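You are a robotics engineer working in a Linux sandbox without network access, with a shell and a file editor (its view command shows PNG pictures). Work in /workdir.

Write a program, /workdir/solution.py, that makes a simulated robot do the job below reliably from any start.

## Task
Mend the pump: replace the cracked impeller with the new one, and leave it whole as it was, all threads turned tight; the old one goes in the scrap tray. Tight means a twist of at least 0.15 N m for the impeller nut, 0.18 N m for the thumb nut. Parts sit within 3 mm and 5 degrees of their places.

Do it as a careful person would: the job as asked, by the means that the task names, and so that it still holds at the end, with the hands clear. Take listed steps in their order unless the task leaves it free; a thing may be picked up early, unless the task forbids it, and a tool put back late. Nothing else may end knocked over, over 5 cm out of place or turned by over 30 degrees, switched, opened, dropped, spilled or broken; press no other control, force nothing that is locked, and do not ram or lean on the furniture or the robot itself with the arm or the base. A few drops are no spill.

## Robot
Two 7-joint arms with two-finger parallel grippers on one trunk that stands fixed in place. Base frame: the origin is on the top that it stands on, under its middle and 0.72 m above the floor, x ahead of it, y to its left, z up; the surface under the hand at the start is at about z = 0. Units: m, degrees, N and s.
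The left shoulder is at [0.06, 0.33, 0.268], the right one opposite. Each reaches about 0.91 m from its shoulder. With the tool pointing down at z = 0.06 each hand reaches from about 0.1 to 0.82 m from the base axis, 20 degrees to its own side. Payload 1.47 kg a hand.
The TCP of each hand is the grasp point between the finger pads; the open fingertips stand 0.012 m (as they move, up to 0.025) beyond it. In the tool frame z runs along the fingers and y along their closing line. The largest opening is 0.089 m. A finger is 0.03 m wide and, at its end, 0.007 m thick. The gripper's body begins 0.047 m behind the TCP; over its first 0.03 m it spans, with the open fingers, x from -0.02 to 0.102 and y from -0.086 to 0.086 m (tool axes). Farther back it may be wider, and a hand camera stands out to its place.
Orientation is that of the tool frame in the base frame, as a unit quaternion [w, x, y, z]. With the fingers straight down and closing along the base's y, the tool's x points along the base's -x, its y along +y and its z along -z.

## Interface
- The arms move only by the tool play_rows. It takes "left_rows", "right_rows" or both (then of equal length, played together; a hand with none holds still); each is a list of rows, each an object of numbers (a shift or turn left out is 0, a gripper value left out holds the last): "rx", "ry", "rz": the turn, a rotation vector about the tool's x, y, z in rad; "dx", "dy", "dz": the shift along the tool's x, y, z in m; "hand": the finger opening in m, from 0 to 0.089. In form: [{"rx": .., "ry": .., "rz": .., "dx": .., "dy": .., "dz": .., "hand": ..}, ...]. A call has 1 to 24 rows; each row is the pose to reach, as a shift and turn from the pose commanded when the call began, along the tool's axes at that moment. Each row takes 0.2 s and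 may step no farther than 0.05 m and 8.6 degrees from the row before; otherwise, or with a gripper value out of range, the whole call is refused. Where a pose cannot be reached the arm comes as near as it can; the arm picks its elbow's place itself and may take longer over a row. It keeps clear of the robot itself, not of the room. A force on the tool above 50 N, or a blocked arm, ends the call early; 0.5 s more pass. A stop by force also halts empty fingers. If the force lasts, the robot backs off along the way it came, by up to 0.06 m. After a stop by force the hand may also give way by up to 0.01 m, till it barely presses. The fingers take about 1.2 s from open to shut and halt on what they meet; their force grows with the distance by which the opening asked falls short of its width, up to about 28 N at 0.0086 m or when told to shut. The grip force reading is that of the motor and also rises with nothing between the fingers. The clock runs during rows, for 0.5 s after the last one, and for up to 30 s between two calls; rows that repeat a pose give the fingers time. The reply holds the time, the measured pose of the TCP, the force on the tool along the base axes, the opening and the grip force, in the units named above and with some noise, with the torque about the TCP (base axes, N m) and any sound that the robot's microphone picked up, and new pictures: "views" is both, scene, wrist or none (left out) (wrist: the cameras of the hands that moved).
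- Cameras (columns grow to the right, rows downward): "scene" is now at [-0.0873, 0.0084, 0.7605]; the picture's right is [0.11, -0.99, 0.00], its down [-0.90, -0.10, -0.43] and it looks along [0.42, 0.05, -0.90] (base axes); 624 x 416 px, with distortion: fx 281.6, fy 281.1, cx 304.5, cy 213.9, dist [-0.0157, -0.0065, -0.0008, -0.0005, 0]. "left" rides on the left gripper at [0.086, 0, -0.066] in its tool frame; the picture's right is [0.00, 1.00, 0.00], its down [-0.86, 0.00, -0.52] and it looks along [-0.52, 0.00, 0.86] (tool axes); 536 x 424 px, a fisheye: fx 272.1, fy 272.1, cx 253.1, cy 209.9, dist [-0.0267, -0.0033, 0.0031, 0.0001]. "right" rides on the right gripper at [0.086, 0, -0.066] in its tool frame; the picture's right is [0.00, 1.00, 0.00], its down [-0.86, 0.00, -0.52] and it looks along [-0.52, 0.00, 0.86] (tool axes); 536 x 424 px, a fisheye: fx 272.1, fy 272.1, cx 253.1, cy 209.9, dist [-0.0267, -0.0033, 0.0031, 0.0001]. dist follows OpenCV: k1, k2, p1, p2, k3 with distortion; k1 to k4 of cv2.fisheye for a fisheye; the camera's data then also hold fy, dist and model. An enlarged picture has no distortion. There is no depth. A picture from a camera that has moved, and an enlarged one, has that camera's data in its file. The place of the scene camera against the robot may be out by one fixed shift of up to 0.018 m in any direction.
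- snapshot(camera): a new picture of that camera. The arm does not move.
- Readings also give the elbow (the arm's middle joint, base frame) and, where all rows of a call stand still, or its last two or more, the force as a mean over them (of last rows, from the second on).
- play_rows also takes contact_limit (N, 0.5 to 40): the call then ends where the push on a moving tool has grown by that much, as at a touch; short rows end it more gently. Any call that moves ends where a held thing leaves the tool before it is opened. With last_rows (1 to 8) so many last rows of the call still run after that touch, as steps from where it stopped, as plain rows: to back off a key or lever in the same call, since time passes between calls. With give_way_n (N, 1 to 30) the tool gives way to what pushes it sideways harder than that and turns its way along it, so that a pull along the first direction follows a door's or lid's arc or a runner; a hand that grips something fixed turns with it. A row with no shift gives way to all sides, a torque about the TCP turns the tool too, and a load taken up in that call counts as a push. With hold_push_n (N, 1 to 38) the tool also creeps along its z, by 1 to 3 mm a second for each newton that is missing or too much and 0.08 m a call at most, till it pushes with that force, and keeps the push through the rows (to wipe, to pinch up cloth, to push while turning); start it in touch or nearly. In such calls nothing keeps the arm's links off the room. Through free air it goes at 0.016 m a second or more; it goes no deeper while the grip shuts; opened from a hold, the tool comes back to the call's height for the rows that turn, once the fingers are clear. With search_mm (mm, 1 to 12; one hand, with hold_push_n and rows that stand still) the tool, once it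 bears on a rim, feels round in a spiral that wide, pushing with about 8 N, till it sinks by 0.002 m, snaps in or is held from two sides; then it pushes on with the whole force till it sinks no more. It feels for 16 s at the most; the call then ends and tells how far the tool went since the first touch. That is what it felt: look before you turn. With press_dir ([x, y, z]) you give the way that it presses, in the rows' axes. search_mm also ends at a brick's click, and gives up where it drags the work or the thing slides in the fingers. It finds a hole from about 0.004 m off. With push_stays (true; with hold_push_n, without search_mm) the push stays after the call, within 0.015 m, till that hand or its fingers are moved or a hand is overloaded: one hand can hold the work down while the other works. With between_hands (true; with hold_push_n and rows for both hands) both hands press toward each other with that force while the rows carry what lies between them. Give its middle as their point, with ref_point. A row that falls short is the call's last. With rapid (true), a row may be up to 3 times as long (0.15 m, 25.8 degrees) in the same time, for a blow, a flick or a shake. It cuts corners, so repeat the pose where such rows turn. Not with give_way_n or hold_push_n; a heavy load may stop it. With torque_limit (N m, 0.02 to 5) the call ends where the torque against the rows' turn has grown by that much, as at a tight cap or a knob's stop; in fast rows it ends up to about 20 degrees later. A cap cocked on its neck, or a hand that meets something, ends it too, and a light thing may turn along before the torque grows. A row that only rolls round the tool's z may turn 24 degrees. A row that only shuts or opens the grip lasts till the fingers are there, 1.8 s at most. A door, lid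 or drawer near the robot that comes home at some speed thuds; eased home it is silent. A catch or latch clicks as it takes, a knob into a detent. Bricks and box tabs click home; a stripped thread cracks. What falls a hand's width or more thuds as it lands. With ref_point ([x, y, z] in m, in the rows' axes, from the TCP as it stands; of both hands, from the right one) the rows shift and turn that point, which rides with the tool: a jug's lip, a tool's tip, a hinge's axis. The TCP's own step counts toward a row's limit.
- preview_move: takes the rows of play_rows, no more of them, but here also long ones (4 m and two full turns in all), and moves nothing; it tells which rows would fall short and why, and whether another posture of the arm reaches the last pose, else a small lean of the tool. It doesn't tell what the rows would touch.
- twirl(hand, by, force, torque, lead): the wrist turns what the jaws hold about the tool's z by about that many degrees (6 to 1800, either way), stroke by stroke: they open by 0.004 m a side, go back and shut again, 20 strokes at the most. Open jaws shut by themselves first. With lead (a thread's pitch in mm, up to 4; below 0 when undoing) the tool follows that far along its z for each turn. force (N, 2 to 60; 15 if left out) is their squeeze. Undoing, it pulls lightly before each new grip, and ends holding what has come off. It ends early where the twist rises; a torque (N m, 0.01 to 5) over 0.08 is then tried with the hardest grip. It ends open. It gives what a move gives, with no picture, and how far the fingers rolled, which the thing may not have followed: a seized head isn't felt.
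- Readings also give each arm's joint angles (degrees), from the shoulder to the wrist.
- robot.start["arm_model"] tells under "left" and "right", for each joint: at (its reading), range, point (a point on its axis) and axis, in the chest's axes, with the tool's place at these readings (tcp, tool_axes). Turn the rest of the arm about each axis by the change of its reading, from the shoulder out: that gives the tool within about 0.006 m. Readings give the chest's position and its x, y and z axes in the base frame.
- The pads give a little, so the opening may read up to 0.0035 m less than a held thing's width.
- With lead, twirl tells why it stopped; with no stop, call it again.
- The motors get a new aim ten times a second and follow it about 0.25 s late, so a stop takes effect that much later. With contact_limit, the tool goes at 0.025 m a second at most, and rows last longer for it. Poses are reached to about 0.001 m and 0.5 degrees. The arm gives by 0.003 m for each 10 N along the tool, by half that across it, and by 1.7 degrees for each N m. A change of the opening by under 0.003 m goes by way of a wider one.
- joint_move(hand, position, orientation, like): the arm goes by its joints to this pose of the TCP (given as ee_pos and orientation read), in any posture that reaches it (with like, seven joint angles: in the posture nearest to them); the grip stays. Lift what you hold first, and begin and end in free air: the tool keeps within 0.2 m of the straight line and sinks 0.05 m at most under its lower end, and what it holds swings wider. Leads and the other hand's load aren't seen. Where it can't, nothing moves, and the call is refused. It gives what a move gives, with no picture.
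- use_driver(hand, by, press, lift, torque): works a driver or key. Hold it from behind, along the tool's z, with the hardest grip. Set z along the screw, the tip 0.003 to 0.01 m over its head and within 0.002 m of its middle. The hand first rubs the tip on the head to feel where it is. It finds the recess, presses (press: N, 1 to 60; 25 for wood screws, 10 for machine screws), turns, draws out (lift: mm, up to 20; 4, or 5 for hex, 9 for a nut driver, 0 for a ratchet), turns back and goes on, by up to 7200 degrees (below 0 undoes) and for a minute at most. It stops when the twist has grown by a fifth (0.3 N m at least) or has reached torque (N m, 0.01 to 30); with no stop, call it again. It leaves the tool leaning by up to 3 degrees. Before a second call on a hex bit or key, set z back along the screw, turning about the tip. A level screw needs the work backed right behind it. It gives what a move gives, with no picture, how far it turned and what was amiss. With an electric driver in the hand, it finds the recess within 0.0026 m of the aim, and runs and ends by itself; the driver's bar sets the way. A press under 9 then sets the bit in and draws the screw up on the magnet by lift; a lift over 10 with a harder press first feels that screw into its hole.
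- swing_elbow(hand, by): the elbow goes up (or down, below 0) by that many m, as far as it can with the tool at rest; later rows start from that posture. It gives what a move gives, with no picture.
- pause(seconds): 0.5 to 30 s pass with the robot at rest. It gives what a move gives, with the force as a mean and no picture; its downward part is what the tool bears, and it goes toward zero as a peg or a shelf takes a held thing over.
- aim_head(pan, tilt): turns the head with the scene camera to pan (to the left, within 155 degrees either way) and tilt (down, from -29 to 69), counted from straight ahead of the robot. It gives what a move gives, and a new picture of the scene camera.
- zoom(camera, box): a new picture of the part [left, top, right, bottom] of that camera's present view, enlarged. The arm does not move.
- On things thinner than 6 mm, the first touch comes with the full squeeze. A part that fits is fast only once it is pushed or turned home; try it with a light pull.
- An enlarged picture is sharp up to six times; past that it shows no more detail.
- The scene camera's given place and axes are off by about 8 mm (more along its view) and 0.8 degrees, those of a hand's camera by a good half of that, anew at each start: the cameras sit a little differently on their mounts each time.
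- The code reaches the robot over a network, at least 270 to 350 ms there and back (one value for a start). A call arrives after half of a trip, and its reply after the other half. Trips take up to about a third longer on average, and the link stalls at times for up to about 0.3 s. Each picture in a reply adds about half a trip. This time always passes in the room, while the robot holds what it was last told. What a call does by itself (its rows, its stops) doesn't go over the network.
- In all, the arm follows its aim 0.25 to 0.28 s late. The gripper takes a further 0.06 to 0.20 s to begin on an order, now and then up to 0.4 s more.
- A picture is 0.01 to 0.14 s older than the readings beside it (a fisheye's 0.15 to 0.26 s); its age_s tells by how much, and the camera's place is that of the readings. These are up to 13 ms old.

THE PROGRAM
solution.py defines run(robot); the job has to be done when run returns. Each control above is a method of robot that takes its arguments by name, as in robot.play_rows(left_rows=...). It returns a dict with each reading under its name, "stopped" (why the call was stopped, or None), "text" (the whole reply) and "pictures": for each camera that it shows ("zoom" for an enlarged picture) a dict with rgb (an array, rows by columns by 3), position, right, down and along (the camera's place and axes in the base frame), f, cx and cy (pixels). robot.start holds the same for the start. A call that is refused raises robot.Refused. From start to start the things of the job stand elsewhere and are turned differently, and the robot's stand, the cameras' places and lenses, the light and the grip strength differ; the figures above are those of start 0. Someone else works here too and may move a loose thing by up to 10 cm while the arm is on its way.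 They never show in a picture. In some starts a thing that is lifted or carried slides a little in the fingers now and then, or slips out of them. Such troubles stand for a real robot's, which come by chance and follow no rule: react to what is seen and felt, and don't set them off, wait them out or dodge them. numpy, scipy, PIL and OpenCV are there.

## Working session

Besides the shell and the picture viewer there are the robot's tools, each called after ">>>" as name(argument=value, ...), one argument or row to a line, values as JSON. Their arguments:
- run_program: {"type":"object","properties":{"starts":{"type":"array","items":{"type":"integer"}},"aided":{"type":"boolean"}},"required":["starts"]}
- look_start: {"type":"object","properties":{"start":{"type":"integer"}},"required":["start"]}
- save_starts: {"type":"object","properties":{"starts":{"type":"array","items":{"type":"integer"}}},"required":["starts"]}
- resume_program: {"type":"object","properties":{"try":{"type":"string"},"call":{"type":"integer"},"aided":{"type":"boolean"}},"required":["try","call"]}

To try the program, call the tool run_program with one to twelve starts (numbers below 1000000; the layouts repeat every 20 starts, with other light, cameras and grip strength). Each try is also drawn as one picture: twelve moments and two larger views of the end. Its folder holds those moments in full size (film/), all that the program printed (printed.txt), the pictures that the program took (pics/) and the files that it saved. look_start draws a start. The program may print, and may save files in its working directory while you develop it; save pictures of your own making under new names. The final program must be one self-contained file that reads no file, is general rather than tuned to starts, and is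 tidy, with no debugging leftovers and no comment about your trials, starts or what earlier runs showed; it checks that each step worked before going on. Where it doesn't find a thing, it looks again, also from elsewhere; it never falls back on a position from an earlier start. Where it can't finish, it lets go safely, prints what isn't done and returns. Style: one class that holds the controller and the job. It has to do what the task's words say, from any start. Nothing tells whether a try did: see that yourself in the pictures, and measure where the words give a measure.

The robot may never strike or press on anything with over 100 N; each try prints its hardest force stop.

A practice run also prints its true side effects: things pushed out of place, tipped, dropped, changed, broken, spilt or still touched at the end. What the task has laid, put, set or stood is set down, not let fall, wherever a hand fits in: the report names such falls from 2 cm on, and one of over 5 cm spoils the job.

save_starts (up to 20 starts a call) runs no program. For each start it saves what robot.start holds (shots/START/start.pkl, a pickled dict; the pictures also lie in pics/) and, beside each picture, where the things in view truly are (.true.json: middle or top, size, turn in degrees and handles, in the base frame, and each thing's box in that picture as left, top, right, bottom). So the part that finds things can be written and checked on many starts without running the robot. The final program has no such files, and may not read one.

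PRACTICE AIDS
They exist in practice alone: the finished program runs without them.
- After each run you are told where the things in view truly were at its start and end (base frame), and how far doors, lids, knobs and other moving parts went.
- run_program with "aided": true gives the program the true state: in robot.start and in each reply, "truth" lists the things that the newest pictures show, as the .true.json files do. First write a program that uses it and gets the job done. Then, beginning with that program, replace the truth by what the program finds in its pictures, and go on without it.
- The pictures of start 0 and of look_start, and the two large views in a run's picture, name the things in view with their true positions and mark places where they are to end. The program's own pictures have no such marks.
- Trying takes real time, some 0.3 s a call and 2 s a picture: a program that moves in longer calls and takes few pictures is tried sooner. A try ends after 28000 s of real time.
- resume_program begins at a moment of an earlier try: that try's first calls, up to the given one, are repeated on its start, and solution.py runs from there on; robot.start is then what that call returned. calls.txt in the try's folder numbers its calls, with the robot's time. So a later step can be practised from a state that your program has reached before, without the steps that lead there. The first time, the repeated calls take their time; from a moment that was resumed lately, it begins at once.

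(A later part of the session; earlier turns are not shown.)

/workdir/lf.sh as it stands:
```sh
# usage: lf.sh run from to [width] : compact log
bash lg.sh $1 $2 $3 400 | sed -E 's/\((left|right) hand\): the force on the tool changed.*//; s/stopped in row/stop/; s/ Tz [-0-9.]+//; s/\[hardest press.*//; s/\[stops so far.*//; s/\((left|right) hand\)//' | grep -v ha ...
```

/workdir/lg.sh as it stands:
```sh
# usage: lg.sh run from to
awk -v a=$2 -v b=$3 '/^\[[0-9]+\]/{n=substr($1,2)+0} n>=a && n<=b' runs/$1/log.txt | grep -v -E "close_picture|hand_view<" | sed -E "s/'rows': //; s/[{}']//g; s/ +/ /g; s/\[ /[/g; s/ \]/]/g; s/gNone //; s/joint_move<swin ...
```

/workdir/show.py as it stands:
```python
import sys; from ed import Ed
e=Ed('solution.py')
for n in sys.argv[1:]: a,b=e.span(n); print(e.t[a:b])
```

```bash
cd /workdir && bash lf.sh 028_start414 257 320 170 | grep -v TRUE; bash lf.sh 028_start417 28 60 150 | grep -v TRUE | head -12
```

```text
[258] 631 JM<travel r [321.1 -30.8 184.] yaw 79 F [-0.5,0.3,-0.1] gap 70.0 q [49 -10 0 135 0 55 -30] 
[259] 632 JM<travel r [320.5 -31.2 153.6] yaw 79 F [-0.6,-0.4,-0.2] gap 70.0 q [49 -8 0 138 0 49 -30] 
 FIT 27 guard at [320.6 -29.5 1.3] d [0.3 1.5 1.3] [79.2 1.3 -0.1] q 0.79
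[261] 635 grasp<pick_up 2 g0.04 [-0.2 0.1 0. 0.] r [320.6 -31.2 153.9] yaw 79 F [-0.1,0.4,0.0] gap 39.9 
[262] 638 lift<lower CL: 5,12 [0. 0. 60. -0.] r [319.8 -30.8 94.2] yaw 79 F [0.0,0.6,0.4] gap 39.9 
[263] 639 shut_on<grasp 1 g0 [0. 0. 0. -0.] r [319.6 -30.8 94.] yaw 79 F [0.7,0.2,-0.1] gap 24.3 
[264] 641 lift<back_off 5 [0. 0. -90. -0.] r [319.9 -31.2 183.5] yaw 79 F [-1.1,0.2,-1.3] gap 24.3 
[265] 643 JM<travel r [320.6 -30.9 253.9] yaw 79 F [0.0,0.6,-1.3] gap 24.3 q [47 -14 0 128 0 66 -30] 
[266] 645 JM<travel r [170. 42.3 273.9] yaw 45 F [-0.3,0.4,-2.0] gap 24.3 q [70 -17 2 126 0 70 27] 
 FIT 28 guard at [173.2 47.3 179.2] d [3.2 5. -0.7] [47.1 0.7 -0.8] q 0.30
 FIT 29 guard at [171.3 42.6 180.5] d [1.3 0.3 0.6] [43.9 -0.5 0.7] q 0.28
Trouble in fit the guard: the guard sits badly in the fingers
[269] 649 JM<travel r [320.2 -30.1 254.2] yaw 79 F [-0.5,-0.6,-1.2] gap 24.3 q [50 -15 0 128 0 66 -29] 
[270] 650 JM<travel r [319.7 -30.2 183.8] yaw 79 F [-0.7,0.7,-0.7] gap 24.3 q [49 -11 0 136 0 54 -29] 
[271] 654 lift<lower CL: 4,22 [0. 0. 169. -0.] r [319.9 -29.6 105.3] yaw 79 F [-1.7,0.0,0.0] gap 24.3 stop 12 
Trouble in fit the guard: the guard did not come down on a free surface
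[272] 656 lift<back_off 3 [0. 0. -50. -0.] r [319.9 -29.4 155.6] yaw 79 F [-1.3,0.6,-0.7] gap 24.3 
[273] 658 JM<travel r [340.6 -135.3 182.8] yaw 52 F [0.2,-0.8,0.1] gap 0.1 q [33 -22 0 146 1 55 -18] stopped : the held thing left the tool; the commanded pose is now the
[274] 659 feel<check_hold<swing_to r [340.7 -135.1 182.7] yaw 52 F [-0.3,-0.3,0.3] gap 0.1 
Trouble in fit the guard: the guard is no longer between the fingers
[275] 661 lift<back_off 1 g0.045 [0. 0. 0. -0.] r [340.7 -135.1 182.7] yaw 52 F [-1.0,-0.8,1.1] gap 44.6 
[278] 667 JM<travel r [363.3 -101. 197.] yaw 174 F [-0.6,0.2,0.7] gap 69.8 q [37 -15 0 137 0 57 -137] 
[280] 670 JM<travel r [381.7 -79.5 197.2] yaw 105 F [-0.2,-0.1,-0.5] gap 69.8 q [35 -9 2 132 0 56 -67] 
[282] 672 JM<travel r [392.9 -83.2 247.1] yaw 80 F [-0.4,0.2,-1.3] gap 69.8 q [37 -11 0 126 0 65 -43] 
[283] 674 JM<travel r [402.2 -86.4 247.3] yaw 59 F [-0.1,0.6,-0.5] gap 69.8 q [34 -10 0 124 0 65 -23] 
[284] 675 JM<travel r [412.1 -90.6 239.2] yaw 34 F [0.3,-0.4,0.4] gap 69.8 q [31 -8 2 124 0 64 0] 
[286] 678 JM<travel r [412.1 -99. 242.6] yaw 10 F [-0.2,-0.5,-0.5] gap 69.8 q [29 -9 3 125 0 64 22] 
[287] 679 JM<travel r [410.6 -107.1 242.6] yaw -11 F [-0.1,1.0,0.0] gap 69.8 q [31 -11 1 126 0 64 43] 
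[288] 681 JM<travel r [409.1 -116.8 192.4] yaw -35 F [0.0,0.5,0.3] gap 69.8 q [28 -9 2 133 0 56 66] 
[290] 684 JM<travel r [381.2 -125.8 193.9] yaw -105 F [-0.1,0.1,-0.2] gap 69.8 q [32 -14 0 138 0 56 137] 
 LIE 0 guard 5 foot [388. -102. 0.2] lean 0 head 158 q 0.94 []
[292] 690 JM<travel r [388. -101.4 154.3] yaw -121 F [0.2,-0.4,0.0] gap 69.8 q [31 -7 3 138 0 49 155] 
 FIT 30 guard at [387.2 -103.3 1.4] d [-0.8 -1.3 1.4] [57.6 -1. 1.] q 0.70
[294] 692 grasp<pick_up 2 g0.04 [-0.2 -0.2 0. -1.4] r [388. -102.4 154.] yaw -122 F [0.8,0.5,0.5] gap 39.5 
[295] 696 lift<lower CL: 5,12 [0. 0. 60. -0.] r [388.8 -101.3 94.] yaw -122 F [0.1,0.5,-0.1] gap 39.5 
[296] 697 shut_on<grasp 1 g0 [0. 0. 0. -0.] r [388.7 -101.3 94.2] yaw -122 F [0.5,-0.7,0.5] gap 24.4 
[297] 699 lift<back_off 5 [0. 0. -90. -0.] r [388.5 -101.2 184.4] yaw -122 F [0.1,-0.3,-0.9] gap 24.4 
[298] 703 JM<travel r [324.4 -32.5 254.3] yaw -1 F [0.5,0.0,-0.4] gap 24.4 q [45 -14 2 127 0 66 48] 
[299] 708 JM<travel r [169.9 41.9 273.5] yaw -135 F [0.1,0.1,-1.2] gap 24.4 q [73 -17 0 127 0 70 -151] 
 FIT 31 guard at [168.4 35.6 179.2] d [-1.5 -6.3 -0.3] [405.7 -1.4 0.4] q 0.31
 FIT 32 guard at [168. 43.3 177.8] d [-1.9 1.4 -1.7] [404.4 1.9 1.] q 0.32
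Trouble in fit the guard: the guard sits badly in the fingers
[302] 711 JM<travel r [320.1 -89.9 254.1] yaw 148 F [-0.2,-0.2,-2.3] gap 24.4 q [42 -23 0 135 0 68 -104] 
[303] 713 JM<travel r [319.9 -90.1 184.2] yaw 148 F [0.2,-0.6,-1.4] gap 24.4 q [42 -19 0 144 0 55 -105] 
[304] 717 lift<lower CL: 4,22 [0. 0. 169. -0.] r [320.1 -89.7 99.3] yaw 148 F [-0.3,0.4,0.7] gap 24.4 stop 13 
[305] 719 lift<set_down 4 g0.0424 [0. 0. -60. -0.] r [321.4 -92.1 159.1] yaw 148 F [0.5,-0.2,-0.4] gap 41.9 
 FIT 33 guard at [319.4 -88.8 1.] d [-0.6 1.2 1.] [327.6 1. 0.6] q 0.71
[308] 723 JM<travel r [320.2 -89.6 153.5] yaw 148 F [0.8,0.3,-0.1] gap 70.4 q [42 -16 0 146 0 49 -105] 
 FIT 34 guard at [319.6 -89.5 0.9] d [-0.7 0.3 0.9] [327.5 0.5 0.6] q 0.73
[310] 725 grasp<pick_up 2 g0.04 [-0.3 -0.1 0. -0.] r [320.3 -89.6 153.7] yaw 148 F [0.1,-0.2,0.1] gap 39.8 
[311] 728 lift<lower CL: 5,12 [0. 0. 60. -0.] r [320.8 -90.6 94.3] yaw 148 F [0.4,0.3,0.2] gap 39.8 
[312] 730 shut_on<grasp 1 g0 [0. 0. 0. -0.] r [320.8 -90.6 94.5] yaw 148 F [0.6,-0.6,0.5] gap 24.2 
[313] 732 lift<back_off 5 [0. 0. -90. -0.] r [321.1 -89.7 184.6] yaw 148 F [0.4,0.0,-1.0] gap 24.2 
[314] 734 JM<travel r [320.4 -90. 255.] yaw 148 F [0.8,0.6,-0.9] gap 24.2 q [41 -23 0 135 0 68 -105] 
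[315] 736 JM<travel r [169.9 41.7 273.8] yaw -135 F [-0.3,0.5,-0.8] gap 24.2 q [71 -17 1 126 0 70 -151] 
 FIT 35 guard at [169.2 40.9 179.3] d [-0.7 -0.8 -0.5] [404.7 -0.2 0.4] q 0.62
[317] 738 line_up<slide_on 4 [-0.7 -0. 66. 0.1] r [170.1 43.8 208.8] yaw -135 F [0.5,0.0,0.0] gap 24.2 
[318] 741 lift<lower CL: 8,12 [0. 0. 46. -0.] r [171. 43.2 167.5] yaw -135 F [-0.8,-0.1,2.7] gap 24.2 stop 12 
[319] 744 lift<back_off 4 g0.045 [0. 0. -40. -0.] r [170.7 42.1 206.6] yaw -135 F [0.2,0.0,-0.6] gap 44.7 
 FIT 36 guard at [171.1 40.4 73.3] d [1. -1.3 0.3] [44.8 -0.9 -0.1] q 0.52
Done: fit the guard
STEP fit the near thumb nut call 320

[28] 52 JM<travel r [109.2 -111.9 110.1] yaw 60 F [-0.3,0.5,0.0] gap 88.8 q [76 -44 1 173 1 50 16] 
 FIT 10 impeller at [107.5 -114.1 -0.6] d [-2. -2.2 -0.6] [57.6 -0.9 0.3] q 0.92
Done: find the new impeller
STEP take off the near thumb nut call 29
[30] 54 JM<travel r [109.2 -112.1 119.7] yaw 60 F [0.6,0.4,0.3] gap 88.8 q [75 -45 1 172 1 53 16] 
[31] 56 JM<travel r [89. 33.5 219.5] yaw 60 F [0.3,-1.1,-0.3] gap 88.8 q [82 -19 2 138 1 61 24] 
[32] 57 JM<travel r [89.2 33.1 219.3] yaw 75 F [-1.0,0.0,0.6] gap 88.8 q [84 -19 1 138 0 61 9] 
 FIT 11 thumb nut at [89.5 33.8 140.7] d [0.2 0.9 0.7] [45.1 1.2 -0.4] q 0.90
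[34] 57 turn_range<unscrew<take_off 16 [0. 0. 53. -150.] [every row is in reach]
[35] 57 turn_range<unscrew<take_off 18 [0. 0. 53. 170.] [every row is in reach]
[36] 60 feel<unscrew<take_off r [89.2 33.1 219.4] yaw 75 F [-0.5,-0.3,0.1] gap 88.8 
[37] 62 unscrew<take_off 5 [0. 0. 0. -100.] r [89.3 33. 220.2] yaw -25 F [-0.2,-0.2,-0.1] gap 88.8 
```

```bash
cd /workdir && python3 show.py set_down lower && cat build.sh && wc -l src/*.py
```

```text
    def set_down(self, place, floor):
        part = self.held
        self.move([*(place - self.aim[:2]), 0])
        if not self.lower(floor + 0.015, 4) or self.tcp[2] > floor + part.depth + (0.035 if part.askew else 0.01):
            self.bare[apart(GRID, place) < 0.03] = False
            raise RuntimeError(f"the {part.name} did not come down on a free surface")
        part.where, part.pose = "unsure" if part.askew else "bench", np.array([*place, floor, self.yaw + part.turn])
        opening = min(self.gap + 0.018, WIDEST)
        if self.gap < 0.012:
            # One finger is inside the guard.
            self.move(-0.035 * self.tool_axes()[:, 2], grip=opening, pace=0.005, contact_limit=10)
        self.lift(0.06, grip=opening)
        if part.askew:
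            self.back_off()
            return
        pose = self.locate(part, part.pose, 0.012, 20)
        if pose is None:
            raise RuntimeError(f"the {part.name} is not seen standing where it was set down")
        part.pose = pose

    def lower(self, z, limit=5, pace=0.005):
        """Go down to z or to a touch; tells whether something was touched."""
        return self.lift(z - self.aim[2], pace=max(pace, abs(z - self.aim[2]) / 22), contact_limit=limit)

cd /workdir; { cat src/_head.py; for f in a_geom b_outline c_colour d_class; do echo; echo; cat src/$f.py; done; [ "$1" = final ] || cat src/_dev.py; } > solution.py; python3 -c "import solution" && python3 -m pyflakes solution.py 2>/dev/null; wc -l solution.py
    56 src/_dev.py
    36 src/_exp1.py
    41 src/_exp2.py
    48 src/_exp3.py
    59 src/_head.py
    10 src/_res.py
    76 src/a_geom.py
   180 src/b_outline.py
    96 src/c_colour.py
  1199 src/d_class.py
  1801 total
```

```bash
cd /workdir && cat src/_head.py && sed -n 1,620p src/d_class.py
```

```text
"""Mend the pump: swap its cracked impeller for the new one and put the old one in the scrap tray."""
import itertools
import re
from types import SimpleNamespace

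import cv2
import numpy as np
from scipy.optimize import least_squares, minimize
from scipy.spatial.transform import Rotation

# The robot. Lengths are in m and angles in degrees.
BASES = {"left": np.array([0.06, 0.33]), "right": np.array([0.06, -0.33])}
SHOULDER_Z, WRIST_ABOVE, WRIST_BEHIND = 0.268, 0.2465, 0.076
LINKS, LINK_BENDS = np.array([0.2977, 0.3512]), np.array([10.16, -12.75])
REACH = (0.212, 0.7)
WRIST_RANGE, WRIST_LIMIT = 150, 165
# Tilts of the hand that stand a fallen part up, and those that lean it away from something close behind it.
TILTS, LEANS_AWAY = (70, 60, 50), (0, -15, -28)
SHUT, OPEN, WIDE, WIDEST = 0.002, 0.045, 0.07, 0.089
CAMERA_PLACE = np.array([0.086, 0, -0.066])
CAMERA_AXES = np.array([[0, 1, 0], [-0.856, 0, -0.517], [-0.517, 0, 0.856]])
# Upright cylinders that hold the hand and the forearm: x, y, height of the underside over the TCP, radius.
HAND_DISCS = [(0, 0.055, 0.047, 0.026), (0, -0.055, 0.047, 0.026), (0.005, 0, 0.047, 0.026), (0.05, 0, 0.047, 0.022),
              (0.086, 0, 0.047, 0.025), (0, 0, 0.077, 0.05), (0, 0, 0.12, 0.065), (0, 0, 0.22, 0.065)]
ARM_DISCS = np.array([(-0.076, 0.05, 0.19, 0.055), (-0.076, -0.05, 0.19, 0.055), (-0.16, 0, 0.25, 0.07)])
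# The same for a finger, without x and with y counted from its pad.
FINGER_DISCS = [(-0.0025, -0.025, 0.016), (0.0125, 0.015, 0.02)]
# The same for a hand that tilts and goes down to the bench, with the distance back along the tool for x.
TILTED_DISCS = [(-0.01, 0, -0.1, 0.035), (0.048, 0.025, -0.116, 0.032), (0.048, -0.025, -0.116, 0.032),
                (0.106, 0, -0.116, 0.045), (0.17, 0, -0.118, 0.048), (0.223, 0, -0.118, 0.05), (0.266, 0, -0.12, 0.05),
                (0.255, 0, -0.077, 0.07), (0.234, 0.065, -0.04, 0.055), (0.234, -0.065, -0.04, 0.055)]

# The parts: finger gap on it, TCP's depth over its foot, height, height of the face that places it,
# radius of its footprint and of all of it, width of its coloured patch, rise of its foot as it first
# meets its shaft or stud, the least share of its outline that a picture has to show and how much too low
# that may seem, its symmetry, and the turn from one square grip on it to the next (0 where it is round).
SHAPES = {
    "thumb nut": dict(width=0.027, depth=0.027, height=0.019, face=0.019, radius=0.015, extent=0.018,
                      patch=0.031, entry=0.008, match=0.5, sink=0.0033, period=1, grips=0),
    "cap nut": dict(width=0.024, depth=0.028, height=0.021, face=0.012, radius=0.014, extent=0.016,
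                    patch=0.026, entry=0.007, match=0.5, sink=0.005, period=1, grips=0),
    "impeller": dict(width=0.023, depth=0.044, height=0.03, face=0.03, radius=0.038, extent=0.04,
                     patch=0.07, entry=0.04, match=0.4, sink=0.006, period=120, grips=60),
    "guard": dict(width=0.024, depth=0.094, height=0.087, face=0.067, radius=0.048, extent=0.075,
                  patch=0.115, entry=0.023, match=0.35, sink=0.007, period=180, grips=180),
    "tray": dict(depth=0.11, height=0.03, radius=0.08, extent=0.085, patch=0.135, period=90, grips=0),
}
PUMP_TOP, STUD_OFFSET, STUD_NUT_TOP, GUARD_WALL, TRAY_FLOOR = 0.073, 0.063, 0.159, 0.043, 0.004
MOST_TURNS, SEATED_TWIST, MOST_TWIST = 13, 0.08, 0.4
OVER_PARTS = 0.09
ON_PUMP, AT_REST = ("pump", "loose"), ("pump", "bench", "unsure")
TRIES = 12

# The map of the bench, and the heights taken for a narrow and a wide unseen patch and for what is beyond the rim.
CELL = 0.005
GRID = np.stack(np.meshgrid(np.arange(-0.4, 1, CELL), np.arange(-0.95, 0.95, CELL), [0], indexing="ij"), -1)[:, :, 0]
LOW, TALL, WALL = 0.04, 0.28, 9.0
# Close round the arms' bases and behind them, there is no wall beyond the rim.
NO_WALL = (GRID[..., 0] < 0.15) | (np.linalg.norm(np.abs(GRID[..., :2]) - BASES["left"], axis=-1) < 0.2)
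def link_angles(reach, z):
    """Leans of upper arm and forearm from the upright that put the tool, pointing down, there."""
    wrist = np.array([z + WRIST_ABOVE - SHOULDER_Z, reach - WRIST_BEHIND])
    span = np.linalg.norm(wrist)
    cosines = (span**2 + LINKS**2 - LINKS[::-1]**2) / (2 * span * LINKS)
    return heading_of(wrist) + np.degrees(np.arccos(np.clip(cosines, -1, 1))) * [-1, 1]


def tool_frame(yaw, tilt=0):
    """Tool axes with the fingers down and the camera's side toward the heading yaw, then tilted so that it rises."""
    return turned([0, 0, yaw]) * [1, -1, -1] @ turned([0, tilt, 0])


def straightened(pose, tilt):
    """The pose (x, y, z, yaw) of a hand that leans away, once it has swung its fingers in under its body."""
    return pose + np.array([*(0.13 * unit(max(-tilt, 0))[1] * unit(pose[3])), 0, 0])


def largest(mask):
    """The largest connected part of a mask."""
    labels = cv2.connectedComponents(mask)[1]
    return mask * (labels == 1 + np.bincount(labels.ravel(), minlength=2)[1:].argmax())


def depth_inside(mask):
    """How far each cell of the map is from the nearest one outside the mask."""
    return cv2.distanceTransform(mask.astype(np.uint8), cv2.DIST_L2, 5) * CELL


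def cells(x, y):
    """Indices of the map's cells at those places."""
    return tuple(np.clip(np.rint((value - origin) / CELL).astype(int), 0, size - 1)
                 for value, origin, size in zip((x, y), GRID[0, 0], GRID.shape))


def bench_top(bare, pump):
    """The cells that are well within the bench's rim. It runs square to the pump, where the bare top ends."""
    seen = largest(cv2.morphologyEx(bare.astype(np.uint8), cv2.MORPH_OPEN, disc(2))) > 0
    inside = np.ones_like(bare)
    for heading in pump[3] + np.arange(0, 360, 90):
        depths = (GRID[..., :2] - pump[:2]) @ unit(heading)
        counts, edges = np.histogram(depths[seen], np.arange(0, 2, 0.01))
        inside &= depths < edges[1 + np.argmax(counts[3:] < np.maximum(0.25 * counts[:-3], 5))] - 0.005
    return inside


def unseen_heights(unseen):
    """How tall the unseen cells of the bench may be."""
    labels = cv2.connectedComponents(cv2.morphologyEx(unseen, cv2.MORPH_OPEN, disc(3)))[1]
    wide = cv2.morphologyEx(unseen, cv2.MORPH_OPEN, disc(10)) * labels
    return unseen * np.where(cv2.dilate(np.isin(labels, wide[wide > 0]).astype(np.uint8), disc(4)), TALL, LOW)


def leaflet_heights(heights, pump):
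    """A long straight front of tall cells beside the pump is the foot of the leaflet, which leans back from there."""
    places, across, tall = GRID[..., :2], unit(pump[3] + 90), heights == TALL
    nearer = places - 0.01 * np.sign((places - pump[:2]) @ across)[..., None] * across
    front = places[tall & (heights[cells(*np.moveaxis(nearer, -1, 0))] < TALL)]
    headings = pump[3] + np.r_[60:121, 240:301]
    depths = (front - pump[:2]) @ unit(headings)
    lines = np.abs(depths.T - np.arange(0.04, 0.5, CELL)[:, None, None]) < 0.008
    line = np.unravel_index(lines.sum(-1).argmax(), lines.shape[:2])
    if lines[line].sum() < 90:
        return np.zeros_like(heights)
    back, aside = ((places - front[lines[line]].mean(0)) @ unit(headings[line[1]] + turn) for turn in (0, 90))
    leaflet = tall & (back > -0.02) & (back < 0.17) & (np.abs(aside) < 0.3)
    return leaflet * (0.025 * np.ceil(back / 0.012) + 0.055).clip(0.055, TALL)


def new_part(name, shape, colour, seat_z, **more):
    return SimpleNamespace(name=name, shape=shape, colour=colour, seat=np.array([0, 0, seat_z, 0.0]), pose=None,
                           where="pump", turn=0.0, askew=False, **SHAPES[shape], **more)


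class PumpRepair:
    """Takes the pump apart, swaps its impeller and builds it up again.

    A step that does not work raises RuntimeError, or LookupError where the arm has no way to go. Each part's
    `where` (pump, loose, hand, bench, unsure or lost) lets the step be taken up again from the state that it left.
    """

    def __init__(self, robot):
        self.robot = robot
        self.reading = dict(robot.start)
        self.hand = self.worker = self.helper = None
        self.raised = set()
        self.aim, self.yaw, self.tilt = np.zeros(3), 0.0, 0.0
        self.mounts = {}
        self.views, self.bad_spots, self.hemmed_in = [], [], None
        self.bare, self.fixed = np.zeros(GRID.shape[:2], bool), np.zeros(GRID.shape[:2])
        self.heights = self.levels = self.room = self.elbow_room = None
        self.thumb_nuts = [new_part(f"{side} thumb nut", "thumb nut", "brass", 0.14, pitch=0.00125, twist=0.26)
                           for side in ("near", "far")]
        self.guard = new_part("guard", "guard", "blue", PUMP_TOP)
        self.cap_nut = new_part("impeller nut", "cap nut", "red", 0.11, pitch=0.001, twist=0.22)
        self.old = new_part("cracked impeller", "impeller", "tan", 0.08)
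        self.new = new_part("new impeller", "impeller", "white", 0.08)
        self.tray = new_part("scrap tray", "tray", "orange", 0)
        self.new.where = self.tray.where = "lost"
        self.things = [*self.thumb_nuts, self.guard, self.cap_nut, self.old, self.new, self.tray]

    # The job

    def run(self):
        steps = [("find the pump", self.survey, ()), ("measure the pump", self.calibrate, ()),
                 ("find the new impeller", self.visit, (self.new,))]
        steps += [(f"take off the {part.name}", self.remove, (part,))
                  for part in (*self.thumb_nuts, self.guard, self.cap_nut)]
        steps += [("see how the shaft is turned", self.sight_shaft, ()),
                  ("put the cracked impeller in the scrap tray", self.scrap, ())]
        steps += [(f"fit the {part.name}", self.install, (part,))
                  for part in (self.new, self.cap_nut, self.guard, *self.thumb_nuts)]
        while steps and self.attempt(*steps[0]):
            steps.pop(0)
        if not self.attempt("bring the hands clear", self.stand_clear, ()):
            steps.append(("bring the hands clear",))
        print("Not done: " + "; ".join(step[0] for step in steps) if steps else "The pump is mended.")

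    def attempt(self, label, step, arguments):
        self.hemmed_in = None
        for _ in range(TRIES):
            try:
                self.back_off()
                if self.hemmed_in:
                    self.make_room(self.hemmed_in)
                step(*arguments)
                print(f"Done: {label}")
                return True
            except (RuntimeError, LookupError, np.linalg.LinAlgError) as trouble:
                print(f"Trouble in '{label}': {trouble}")
        return False

    def remove(self, part):
        if part.where == "pump":
            self.over_seat(part, self.worker)
            self.seen_in_place(part, 0.004, 10)
        if part.where in ON_PUMP:
            self.take_off(part, self.worker)
        if part.where == "hand":
            self.lay_down()
        else:
            self.visit(part)

    def sight_shaft(self):
        """The shaft's six flats leave the blades two ways to point; the new ones are to point as the old ones do."""
        self.over_seat(self.old, self.worker)
        turn = self.seen_in_place(self.old, 0.004, 60)[3] - self.old.seat[3]
        self.new.seat[3] = self.old.pose[3] = self.old.seat[3] + 60 * np.rint(turn / 60)

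    def install(self, part):
        self.pick_up(part, self.worker)
        if hasattr(part, "pitch"):
            self.screw_on(part)
        else:
            self.slide_on(part)
        self.back_off()
        error = wrap(part.seat[3] - self.seen_in_place(part, 0.002, 14)[3], part.period)
        if abs(error) > 2:
            # The impeller has some play on its shaft.
            self.grasp(part)
            self.move(turn=error, turn_pace=3, torque_limit=0.2)
            self.back_off()
            self.seen_in_place(part, 0.002, 3.5)
        part.where, part.pose = "pump", part.seat.copy()

    def scrap(self):
        self.lay_down()
        self.visit(self.tray)
        self.pick_up(self.old, self.hand)
        self.visit(self.tray)
        self.set_down(self.tray.pose[:2], TRAY_FLOOR)
        self.visit(self.tray, self.hand)
        if apart(self.tray.pose, self.old.pose) > 0.03:
            raise RuntimeError("the cracked impeller is not seen in the tray")

    def make_room(self, part):
        """The fingers did not get at this part: see where its neighbours are by now, and move a close one away."""
        self.lay_down()
        for other in sorted(self.things, key=lambda thing: -thing.height):
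            if other is part or other.where in ON_PUMP or other.pose is None:
                continue
            close = other.extent + max(part.radius, 0.028)
            if apart(other.pose, part.pose) < close + 0.11:
                self.visit(other)
            if apart(other.pose, part.pose) < close and other not in (self.old, self.tray):
                self.pick_up(other, self.hand)
                self.lay_down()
                break
        self.hemmed_in = None

    def stand_clear(self):
        self.lay_down()
        self.raise_arms()

    # Readings

    @property
    def held(self):
        return next((part for part in self.things if part.where == "hand"), None)

    @property
    def tcp(self):
        return np.array(self.reading[self.hand + "_ee_pos"])

    @property
    def gap(self):
        return self.reading[self.hand + "_finger_gap"]

    @property
    def force(self):
        return np.array(self.reading[self.hand + "_ft_force"])

    @property
    def base(self):
        return BASES[self.hand]

    def tool_axes(self):
        return Rotation.from_quat(np.roll(self.reading[self.hand + "_orientation"], -1)).as_matrix()

    def command(self, name, **arguments):
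        try:
            reply = getattr(self.robot, name)(**arguments)
        except self.robot.Refused as refusal:
            raise LookupError(f"{name} was refused: {refusal}") from refusal
        self.reading.update(reply)
        return reply

    def note_stop(self):
        """After a move that ended early, take the measured pose for the commanded one."""
        x, y, _ = self.tool_axes().T
        self.aim, self.yaw = self.tcp, self.wrist_yaw(self.tcp, heading_of(y) + 90)
        if self.tilt:
            self.tilt = np.degrees(np.arcsin(x[2]))

    def check_hold(self, stopped):
        part = self.held
        if part and "left the tool" in (stopped or ""):
            self.feel()
        if part and self.gap < SHUT:
            part.where, part.pose = "lost", np.array([*self.tcp[:2], 0, self.yaw + part.turn])
            raise RuntimeError(f"the {part.name} is no longer between the fingers")

    def feel(self):
        """The mean force on the hand at rest."""
        self.command("pause", seconds=0.5)
        return self.force

    # Small moves

    def move(self, shift=(0, 0, 0), turn=0, tilt=0, grip=None, pace=0.02, turn_pace=22, about=None, **limits):
        """Set the fingers, then shift the tool (base axes) and tilt it or turn it, about itself or about a place.

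        Tells whether a limit ended the move.
< truncated lines 313-424 >
...oms = [[start, goal]], []
        for height, shares, yaw in itertools.product(np.arange(min(start[2], goal[2]) + 0.01, 0.48, 0.02),
                                                     ((0.35, 0.65), (0, 0.65), (0.35, 1), (0, 1), (0, 0.5, 1)),
                                                     (None, start[3], goal[3])):
            stops = self.between(start, goal, shares)
            # A middle stop leads round the mast.
            stops[1:-1, 0] += 0.09 * (stops[1:-1, 0] < 0.2)
            stops[:, 2] = np.maximum(stops[:, 2], height)
            outward = np.array([self.wrist_yaw(stop) for stop in stops])
            stops[:, 3] = np.clip(stops[:, 3] if yaw is None else yaw, outward - WRIST_LIMIT, outward + WRIST_LIMIT)
            routes.append([start, *stops, goal])
        for stops in routes:
            legs = [self.between(a, b, np.linspace(0, 1, 20)) for a, b in zip(stops, stops[1:])]
            rooms.append(min(self.clearance(np.concatenate(legs)).min(), 0.02))
            if rooms[-1] == 0.02:
                break
        if max(rooms) < min(0, *self.clearance([start, goal])) - 0.003:
            return []
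        return routes[np.argmax(np.greater(rooms, max(rooms) - 0.004))]

    def travel(self, goal):
        """Go to a pose (x, y, z, yaw), if need be by way of the ready pose, and only if a way leads back to that."""
        self.use(self.hand)
        self.map_obstacles()
        start, goal, ready = np.array([*self.aim, self.yaw]), np.array(goal, float), self.ready_pose()
        way_in = self.route(ready, goal)
        if not way_in:
            raise LookupError("no clear way there is known")
        way_out = [np.array([*start[:2], ready[2], start[3]])]
        for stop in self.route(start, goal) or (self.route(start, ready) or way_out) + way_in:
            if np.abs(stop - [*self.aim, self.yaw]).max() > 1e-4:
                self.swing_to(stop)

    def travel_over(self, pose, leeway=0.0):
        """Go to the pose, or as little above it and beside it as there is room for; tells whether that was possible."""
        self.map_obstacles()
        steps = np.arange(-leeway, leeway + 0.01, 0.02)
        for shift in sorted(itertools.product(steps, steps), key=np.linalg.norm):
            place = np.add(pose[:2], shift)
            reach = np.clip(apart(place, self.base), *REACH)
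            place = self.base + reach * unit(self.wrist_yaw(place))
            goal = np.array([*place, max(pose[2], OVER_PARTS + 0.02), pose[3]])
            goal[2] = self.free_height(goal, 0.008)
            if self.clearance(goal)[0] > 0.003 and abs(goal[3] - self.wrist_yaw(goal)) < WRIST_LIMIT + 8:
                try:
                    self.travel(goal)
                except LookupError:
                    break
                return True
        return False

    # The room for the hand

    def map_room(self):
        """Enter in the map for good what does not move: the leaflet and whatever is beyond the bench's rim."""
        self.fixed = WALL * ~bench_top(self.bare, self.guard.seat)
        self.map_obstacles()
        self.fixed += leaflet_heights(self.heights, self.guard.seat)

    def map_obstacles(self, target=None):
        """For each level of height, work out how far each cell is from anything taller.

        A target is left out; and since the hand feels its way down to it, the pump is then drawn tightly.
        """
        heights = np.zeros(GRID.shape[:2])
        known = np.zeros_like(self.bare)

        def add(middle, heading, half, radius, top, explains=0.0, wall=1):
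            local = np.abs((GRID[..., :2] - middle) @ turned([0, 0, heading])[:2, :2])
            distance = np.linalg.norm(np.maximum(local - half, 0), axis=-1) - radius
            inside = (distance <= 0) & (distance > -wall)
            heights[inside] = np.maximum(heights[inside], top)
            known[distance <= explains] = True

        for base in BASES.values():
            add(base, 0, 0, 0.07, 0.19, 0.08)
        add((0, 0), 0, 0, 0.05, 0.06, 0.03)
        add((-0.015, 0), 0, (0.08, 0.015), 0.008, 0.11, 0.03)
        if self.guard.pose is not None:
            pump = self.guard.seat[:2], self.guard.seat[3]
            add(*pump, (0.08, 0.06), 0.002, PUMP_TOP, 0.045)
            add(*pump, (0.09, 0), 0.012, 0.015)
            add(*pump, (0, 0.07), 0.012, 0.015)
            if target is None:
                add(*pump, (STUD_OFFSET, 0), 0.016, 0.16)
                add(*pump, 0, 0.046, 0.16)
            for nut in self.thumb_nuts:
                add(nut.seat[:2], 0, 0, 0.009, 0.156)
        for thing in self.things:
            if thing.where in AT_REST and thing.pose is not None:
                hidden = thing.radius + (0.03 if thing is self.tray else 0.015)
                self.bare[apart(GRID, thing.pose) < hidden] = True
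                top = 0 if thing is target else thing.pose[2] + thing.height
                if thing is self.guard:
                    add(thing.pose[:2], 0, 0, 0.013, top)
                    top -= 0.019
                    add(thing.pose[:2], thing.pose[3], (STUD_OFFSET, 0), 0.016, top)
                add(thing.pose[:2], 0, 0, thing.radius, top, *((0.04, 0.025) if thing is self.tray else ()))
        known = largest(cv2.morphologyEx((known | self.bare).astype(np.uint8), cv2.MORPH_OPEN, disc(2)))
        unseen = (cv2.morphologyEx(known, cv2.MORPH_CLOSE, disc(2)) == 0) & (self.fixed < WALL)
        heights[unseen] = unseen_heights(unseen.astype(np.uint8))[unseen]
        heights = np.where(self.fixed, np.maximum(self.fixed, heights * ~unseen), heights)
        self.heights, self.levels = heights, np.unique(heights)
        self.room = np.array([depth_inside(heights <= level) for level in self.levels])
        self.elbow_room = depth_inside((heights < WALL) | NO_WALL)

    def clearance(self, poses, tilt=0, hand=None, opening=None):
        """The sideways room left round the hand, its arm and its load at each pose (x, y, z, yaw)."""
        poses, opening = np.atleast_2d(poses), opening or max(self.gap, OPEN)
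        up, back = unit(tilt)
        discs = HAND_DISCS + [(0, side * (opening / 2 + y), z, radius)
                              for side in (1, -1) for y, z, radius in FINGER_DISCS]
        if tilt > 0:
            discs += [(-way * back, y, z + way * up, radius) for way, y, z, radius in TILTED_DISCS]
        else:
            discs = [(x * up - z * back, y, z * up + (x + radius) * back, radius) for x, y, z, radius in discs]
        part = self.held
        if part and part.askew:
            discs += [(*(tool_frame(0, angle) @ part.middle - [0, 0, 1.1 * part.extent]), 1.1 * part.extent)
                      for angle in (0, tilt)]
        elif part:
            discs.append((0, 0, -part.depth, part.radius))
            if part is self.guard:
                discs += [(*(side * STUD_OFFSET * unit(part.turn)), -0.035, 0.018) for side in (1, -1)]
        discs = np.array(discs)
        places, yaws = poses[:, :1] + 1j * poses[:, 1:2], np.exp(1j * np.radians(poses[:, 3:]))
        wrists, base = places - WRIST_ABOVE * back * yaws, complex(*BASES[hand or self.hand])
        outward = np.exp(1j * np.angle(wrists - base))
        spots = np.hstack([places + yaws * (discs[:, :2] @ [1, 1j]), wrists + outward * (ARM_DISCS[:, :2] @ [1, 1j])])
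        discs = np.vstack([discs, ARM_DISCS - [0, 0, 0.21 * (1 - up), 0]])
        level = np.maximum(np.searchsorted(self.levels, poses[:, 2:3] + discs[:, 2] - 0.006) - 1, 0)
        rooms = self.room[(level, *cells(spots.real, spots.imag))] - discs[:, 3]
        # The arm keeps clear of the head's mast by itself.
        from_mast = np.abs(spots - spots.real.clip(-0.08, 0)) - 0.02 - discs[:, 3]
        # A folded arm's elbow stands out behind its base, or behind the hand if that is tilted.
        reach = np.abs(wrists - base)
        elbows = base - (0.26 * yaws * (reach < 0.31) if tilt > 0 else outward * np.maximum(0.41 - reach, 0))
        from_walls = self.elbow_room[cells(elbows.real, elbows.imag)] - 0.085
        unstretched = 5 * (0.647 - np.hypot(reach - WRIST_BEHIND, poses[:, 2:3] + WRIST_ABOVE * up - SHOULDER_Z))
        return np.hstack([rooms, from_mast[:, :-len(ARM_DISCS)], from_walls, unstretched]).min(1)

    def free_height(self, pose, room):
        """The lowest height from the pose's upward at which the hand has that room, or else the most."""
        poses = pose + np.outer(np.arange(0, 0.25, 0.005), [0, 0, 1, 0])
        return poses[np.argmax(np.minimum(self.clearance(poses), room)), 2]

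    def roomiest_yaw(self, place, z, yaws=None):
        """The yaw, of those given or of all, that leaves the hand most room at the place, and that room."""
        outward = self.wrist_yaw(place)
        turns = np.arange(-WRIST_RANGE, WRIST_RANGE + 1, 10) if yaws is None else wrap(np.subtract(yaws, outward))
        rooms = self.clearance([[*place[:2], z, outward + turn] for turn in turns], opening=OPEN)
        rooms -= np.abs(turns) > WRIST_LIMIT + 1
        best = np.argmax(np.minimum(rooms, 0.04) - 5e-5 * np.abs(turns))
        return outward + turns[best], rooms[best]

    def turn_range(self, z):
        """The lowest and the highest yaw to which the hand can turn at the height z under its present place."""
        ends = []
        for way in (-1, 1):
            turns = way * np.arange(10, WRIST_RANGE + 11 - way * (self.yaw - self.wrist_yaw(self.aim)), 10)
            rows = [{"dz": float(self.aim[2] - z), "rz": float(-np.radians(turn))} for turn in (0, *turns)]
            short = re.search(r"fall short: row (\d+)",
                              self.command("preview_move", **{self.hand + "_rows": rows[:24]})["text"])
            free = self.clearance([[*self.aim, self.yaw + turn] for turn in turns]) > 0.01
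            count = min(int(short.group(1)) - 2 if short else 23, np.argmin([*free, False]))
            ends.append(self.yaw + way * 10 * max(count - 1, 0))
        if ends[1] - ends[0] < 60:
            raise RuntimeError("there is no room to turn the hand")
        return ends

    # Pictures

    def view_of(self, picture, camera):
        """A picture with its camera's place, corrected for how the camera really sits on its mount."""
        mount = self.mounts.get(camera, np.zeros(6))
        axes = np.column_stack([picture["right"], picture["down"], picture["along"]])
        return {"fy": picture["f"], **picture, "camera": camera, "axes": axes @ turned(mount[3:]),
                "position": picture["position"] + axes @ mount[:3] / 1000}

    def wide_view(self, reply, camera):
        """A whole picture, with its tones counted from the bench's and with the arms that may block it."""
        view = self.view_of(reply["pictures"][camera], camera)
        tone = tones(view)
        near = (np.abs(GRID[..., :2] - [0.2, 0]) < [0.2, 0.24]).all(-1)
        pixels = project(view, GRID[self.bare if self.bare.any() else near][::7])
        # The gripper's grey body fills the foot of a hand's picture.
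        above_body = (pixels[:, 1] < view["cy"] + 0.45 * view["fy"]) | (camera == "scene")
        bench = sample(tone, pixels)
        bench = bench[above_body & (bench[:, 0] > 3.8)]
        view["tone"] = tone - (np.median(bench, 0) if len(bench) > 40 else np.float32([4.8, 0, 0]))
        view["arms"] = [([*base, z], 0.085) for base in BASES.values() for z in (0, 0.06, 0.12)]
        view["arms"] += [(ball, 0.13) for hand, base in BASES.items()
                         for ball in np.linspace([*base, SHOULDER_Z], self.reading[hand + "_elbow"], 4)]
        return view

    @staticmethod
    def unblocked(view, points):
        rays = points - view["position"]
        rays = rays / np.linalg.norm(rays, axis=-1, keepdims=True)
        balls = np.array([ball for ball, _ in view["arms"]]) - view["position"]
        radii = np.array([radius for _, radius in view["arms"]])
        return (rays @ balls.T < np.sqrt(np.maximum((balls**2).sum(1) - radii**2, 0))).all(-1)

    def note_bench(self, view):
        """Mark the cells where the picture shows the bare bench; rim and leaflet stay as the head has seen them."""
        mask = coloured(cv2.GaussianBlur(view["tone"], (0, 0), 1), "bench").astype(np.uint8)
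        seen = sample(cv2.morphologyEx(mask, cv2.MORPH_OPEN, disc(2)), project(view, GRID)) > 0
        if view["camera"] != "scene":
            steep = np.linalg.norm(GRID - view["position"], axis=-1) < 1.8 * view["position"][2]
            seen &= steep & (self.fixed == 0)
        self.bare |= seen & self.unblocked(view, GRID)
        return view

    def head_views(self):
        self.raise_arms()
        for pan in (-50, 50, 0):
            yield self.wide_view(self.command("aim_head", pan=pan, tilt=62), "scene")

    def hand_view(self):
        return self.note_bench(self.wide_view(self.command("snapshot", camera=self.hand), self.hand))

    def views_from_above(self, place):
        hand = self.hand
        for turn in (-120, 0, 120):
            self.use(hand)
            if self.travel_over([*place, 0.42, self.wrist_yaw(place) + turn]):
                yield self.hand_view()

    def close_picture(self, middle, radius):
        """An enlarged picture from the hand's camera of what lies round a point."""
        axes = self.tool_axes()
        right, down, along = CAMERA_AXES @ axes.T
        lens = self.robot.start["pictures"][self.hand]
        view = self.view_of({**lens, "position": self.tcp + axes @ CAMERA_PLACE,
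                             "right": right, "down": down, "along": along}, self.hand)
        corners = project(view, middle + radius * np.vstack([view["axes"].T, -view["axes"].T]))
        size = np.array(lens["rgb"].shape[1::-1])
        half = np.clip(np.ptp(corners, axis=0).max() / 2, 30, size[1] / 2)
        centre = np.clip((corners.max(0) + corners.min(0)) / 2, half, size - half)
        box = np.rint([*(centre - half), *(centre + half)]).astype(int).tolist()
        return self.command("zoom", camera=self.hand, box=box)["pictures"]["zoom"]

    def trace(self, part, guess, reach, sweep=0):
        """Look closely for an upright part. Gives the picture, the pixel of its top and its fitted pose, or None."""
        top = np.array([0, 0, part.face])
        picture = self.close_picture(guess[:3] + 0.8 * top, part.extent + reach + 0.004)
        view = self.view_of(picture, self.hand)
        pose, share = fit_outline(view, part.shape, guess, reach, sweep)
        sink, rise, lean = (part.sink, 0.007, 8) if self.hand in self.mounts else (0.025, 0.025, 12)
        if share < part.match or not -sink < pose[2] - guess[2] < rise or np.hypot(*pose[4:]) > lean:
            return None
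        pose[:2] = placed(pose, np.array([0, 0, part.height / 2]))[:2]
        return picture, project(view, pose[:3] + top), pose

    def locate(self, part, guess, reach, sweep=0):
        """The pose (x, y, z, turn) of a part that stands upright at the guess's height, or None."""
```

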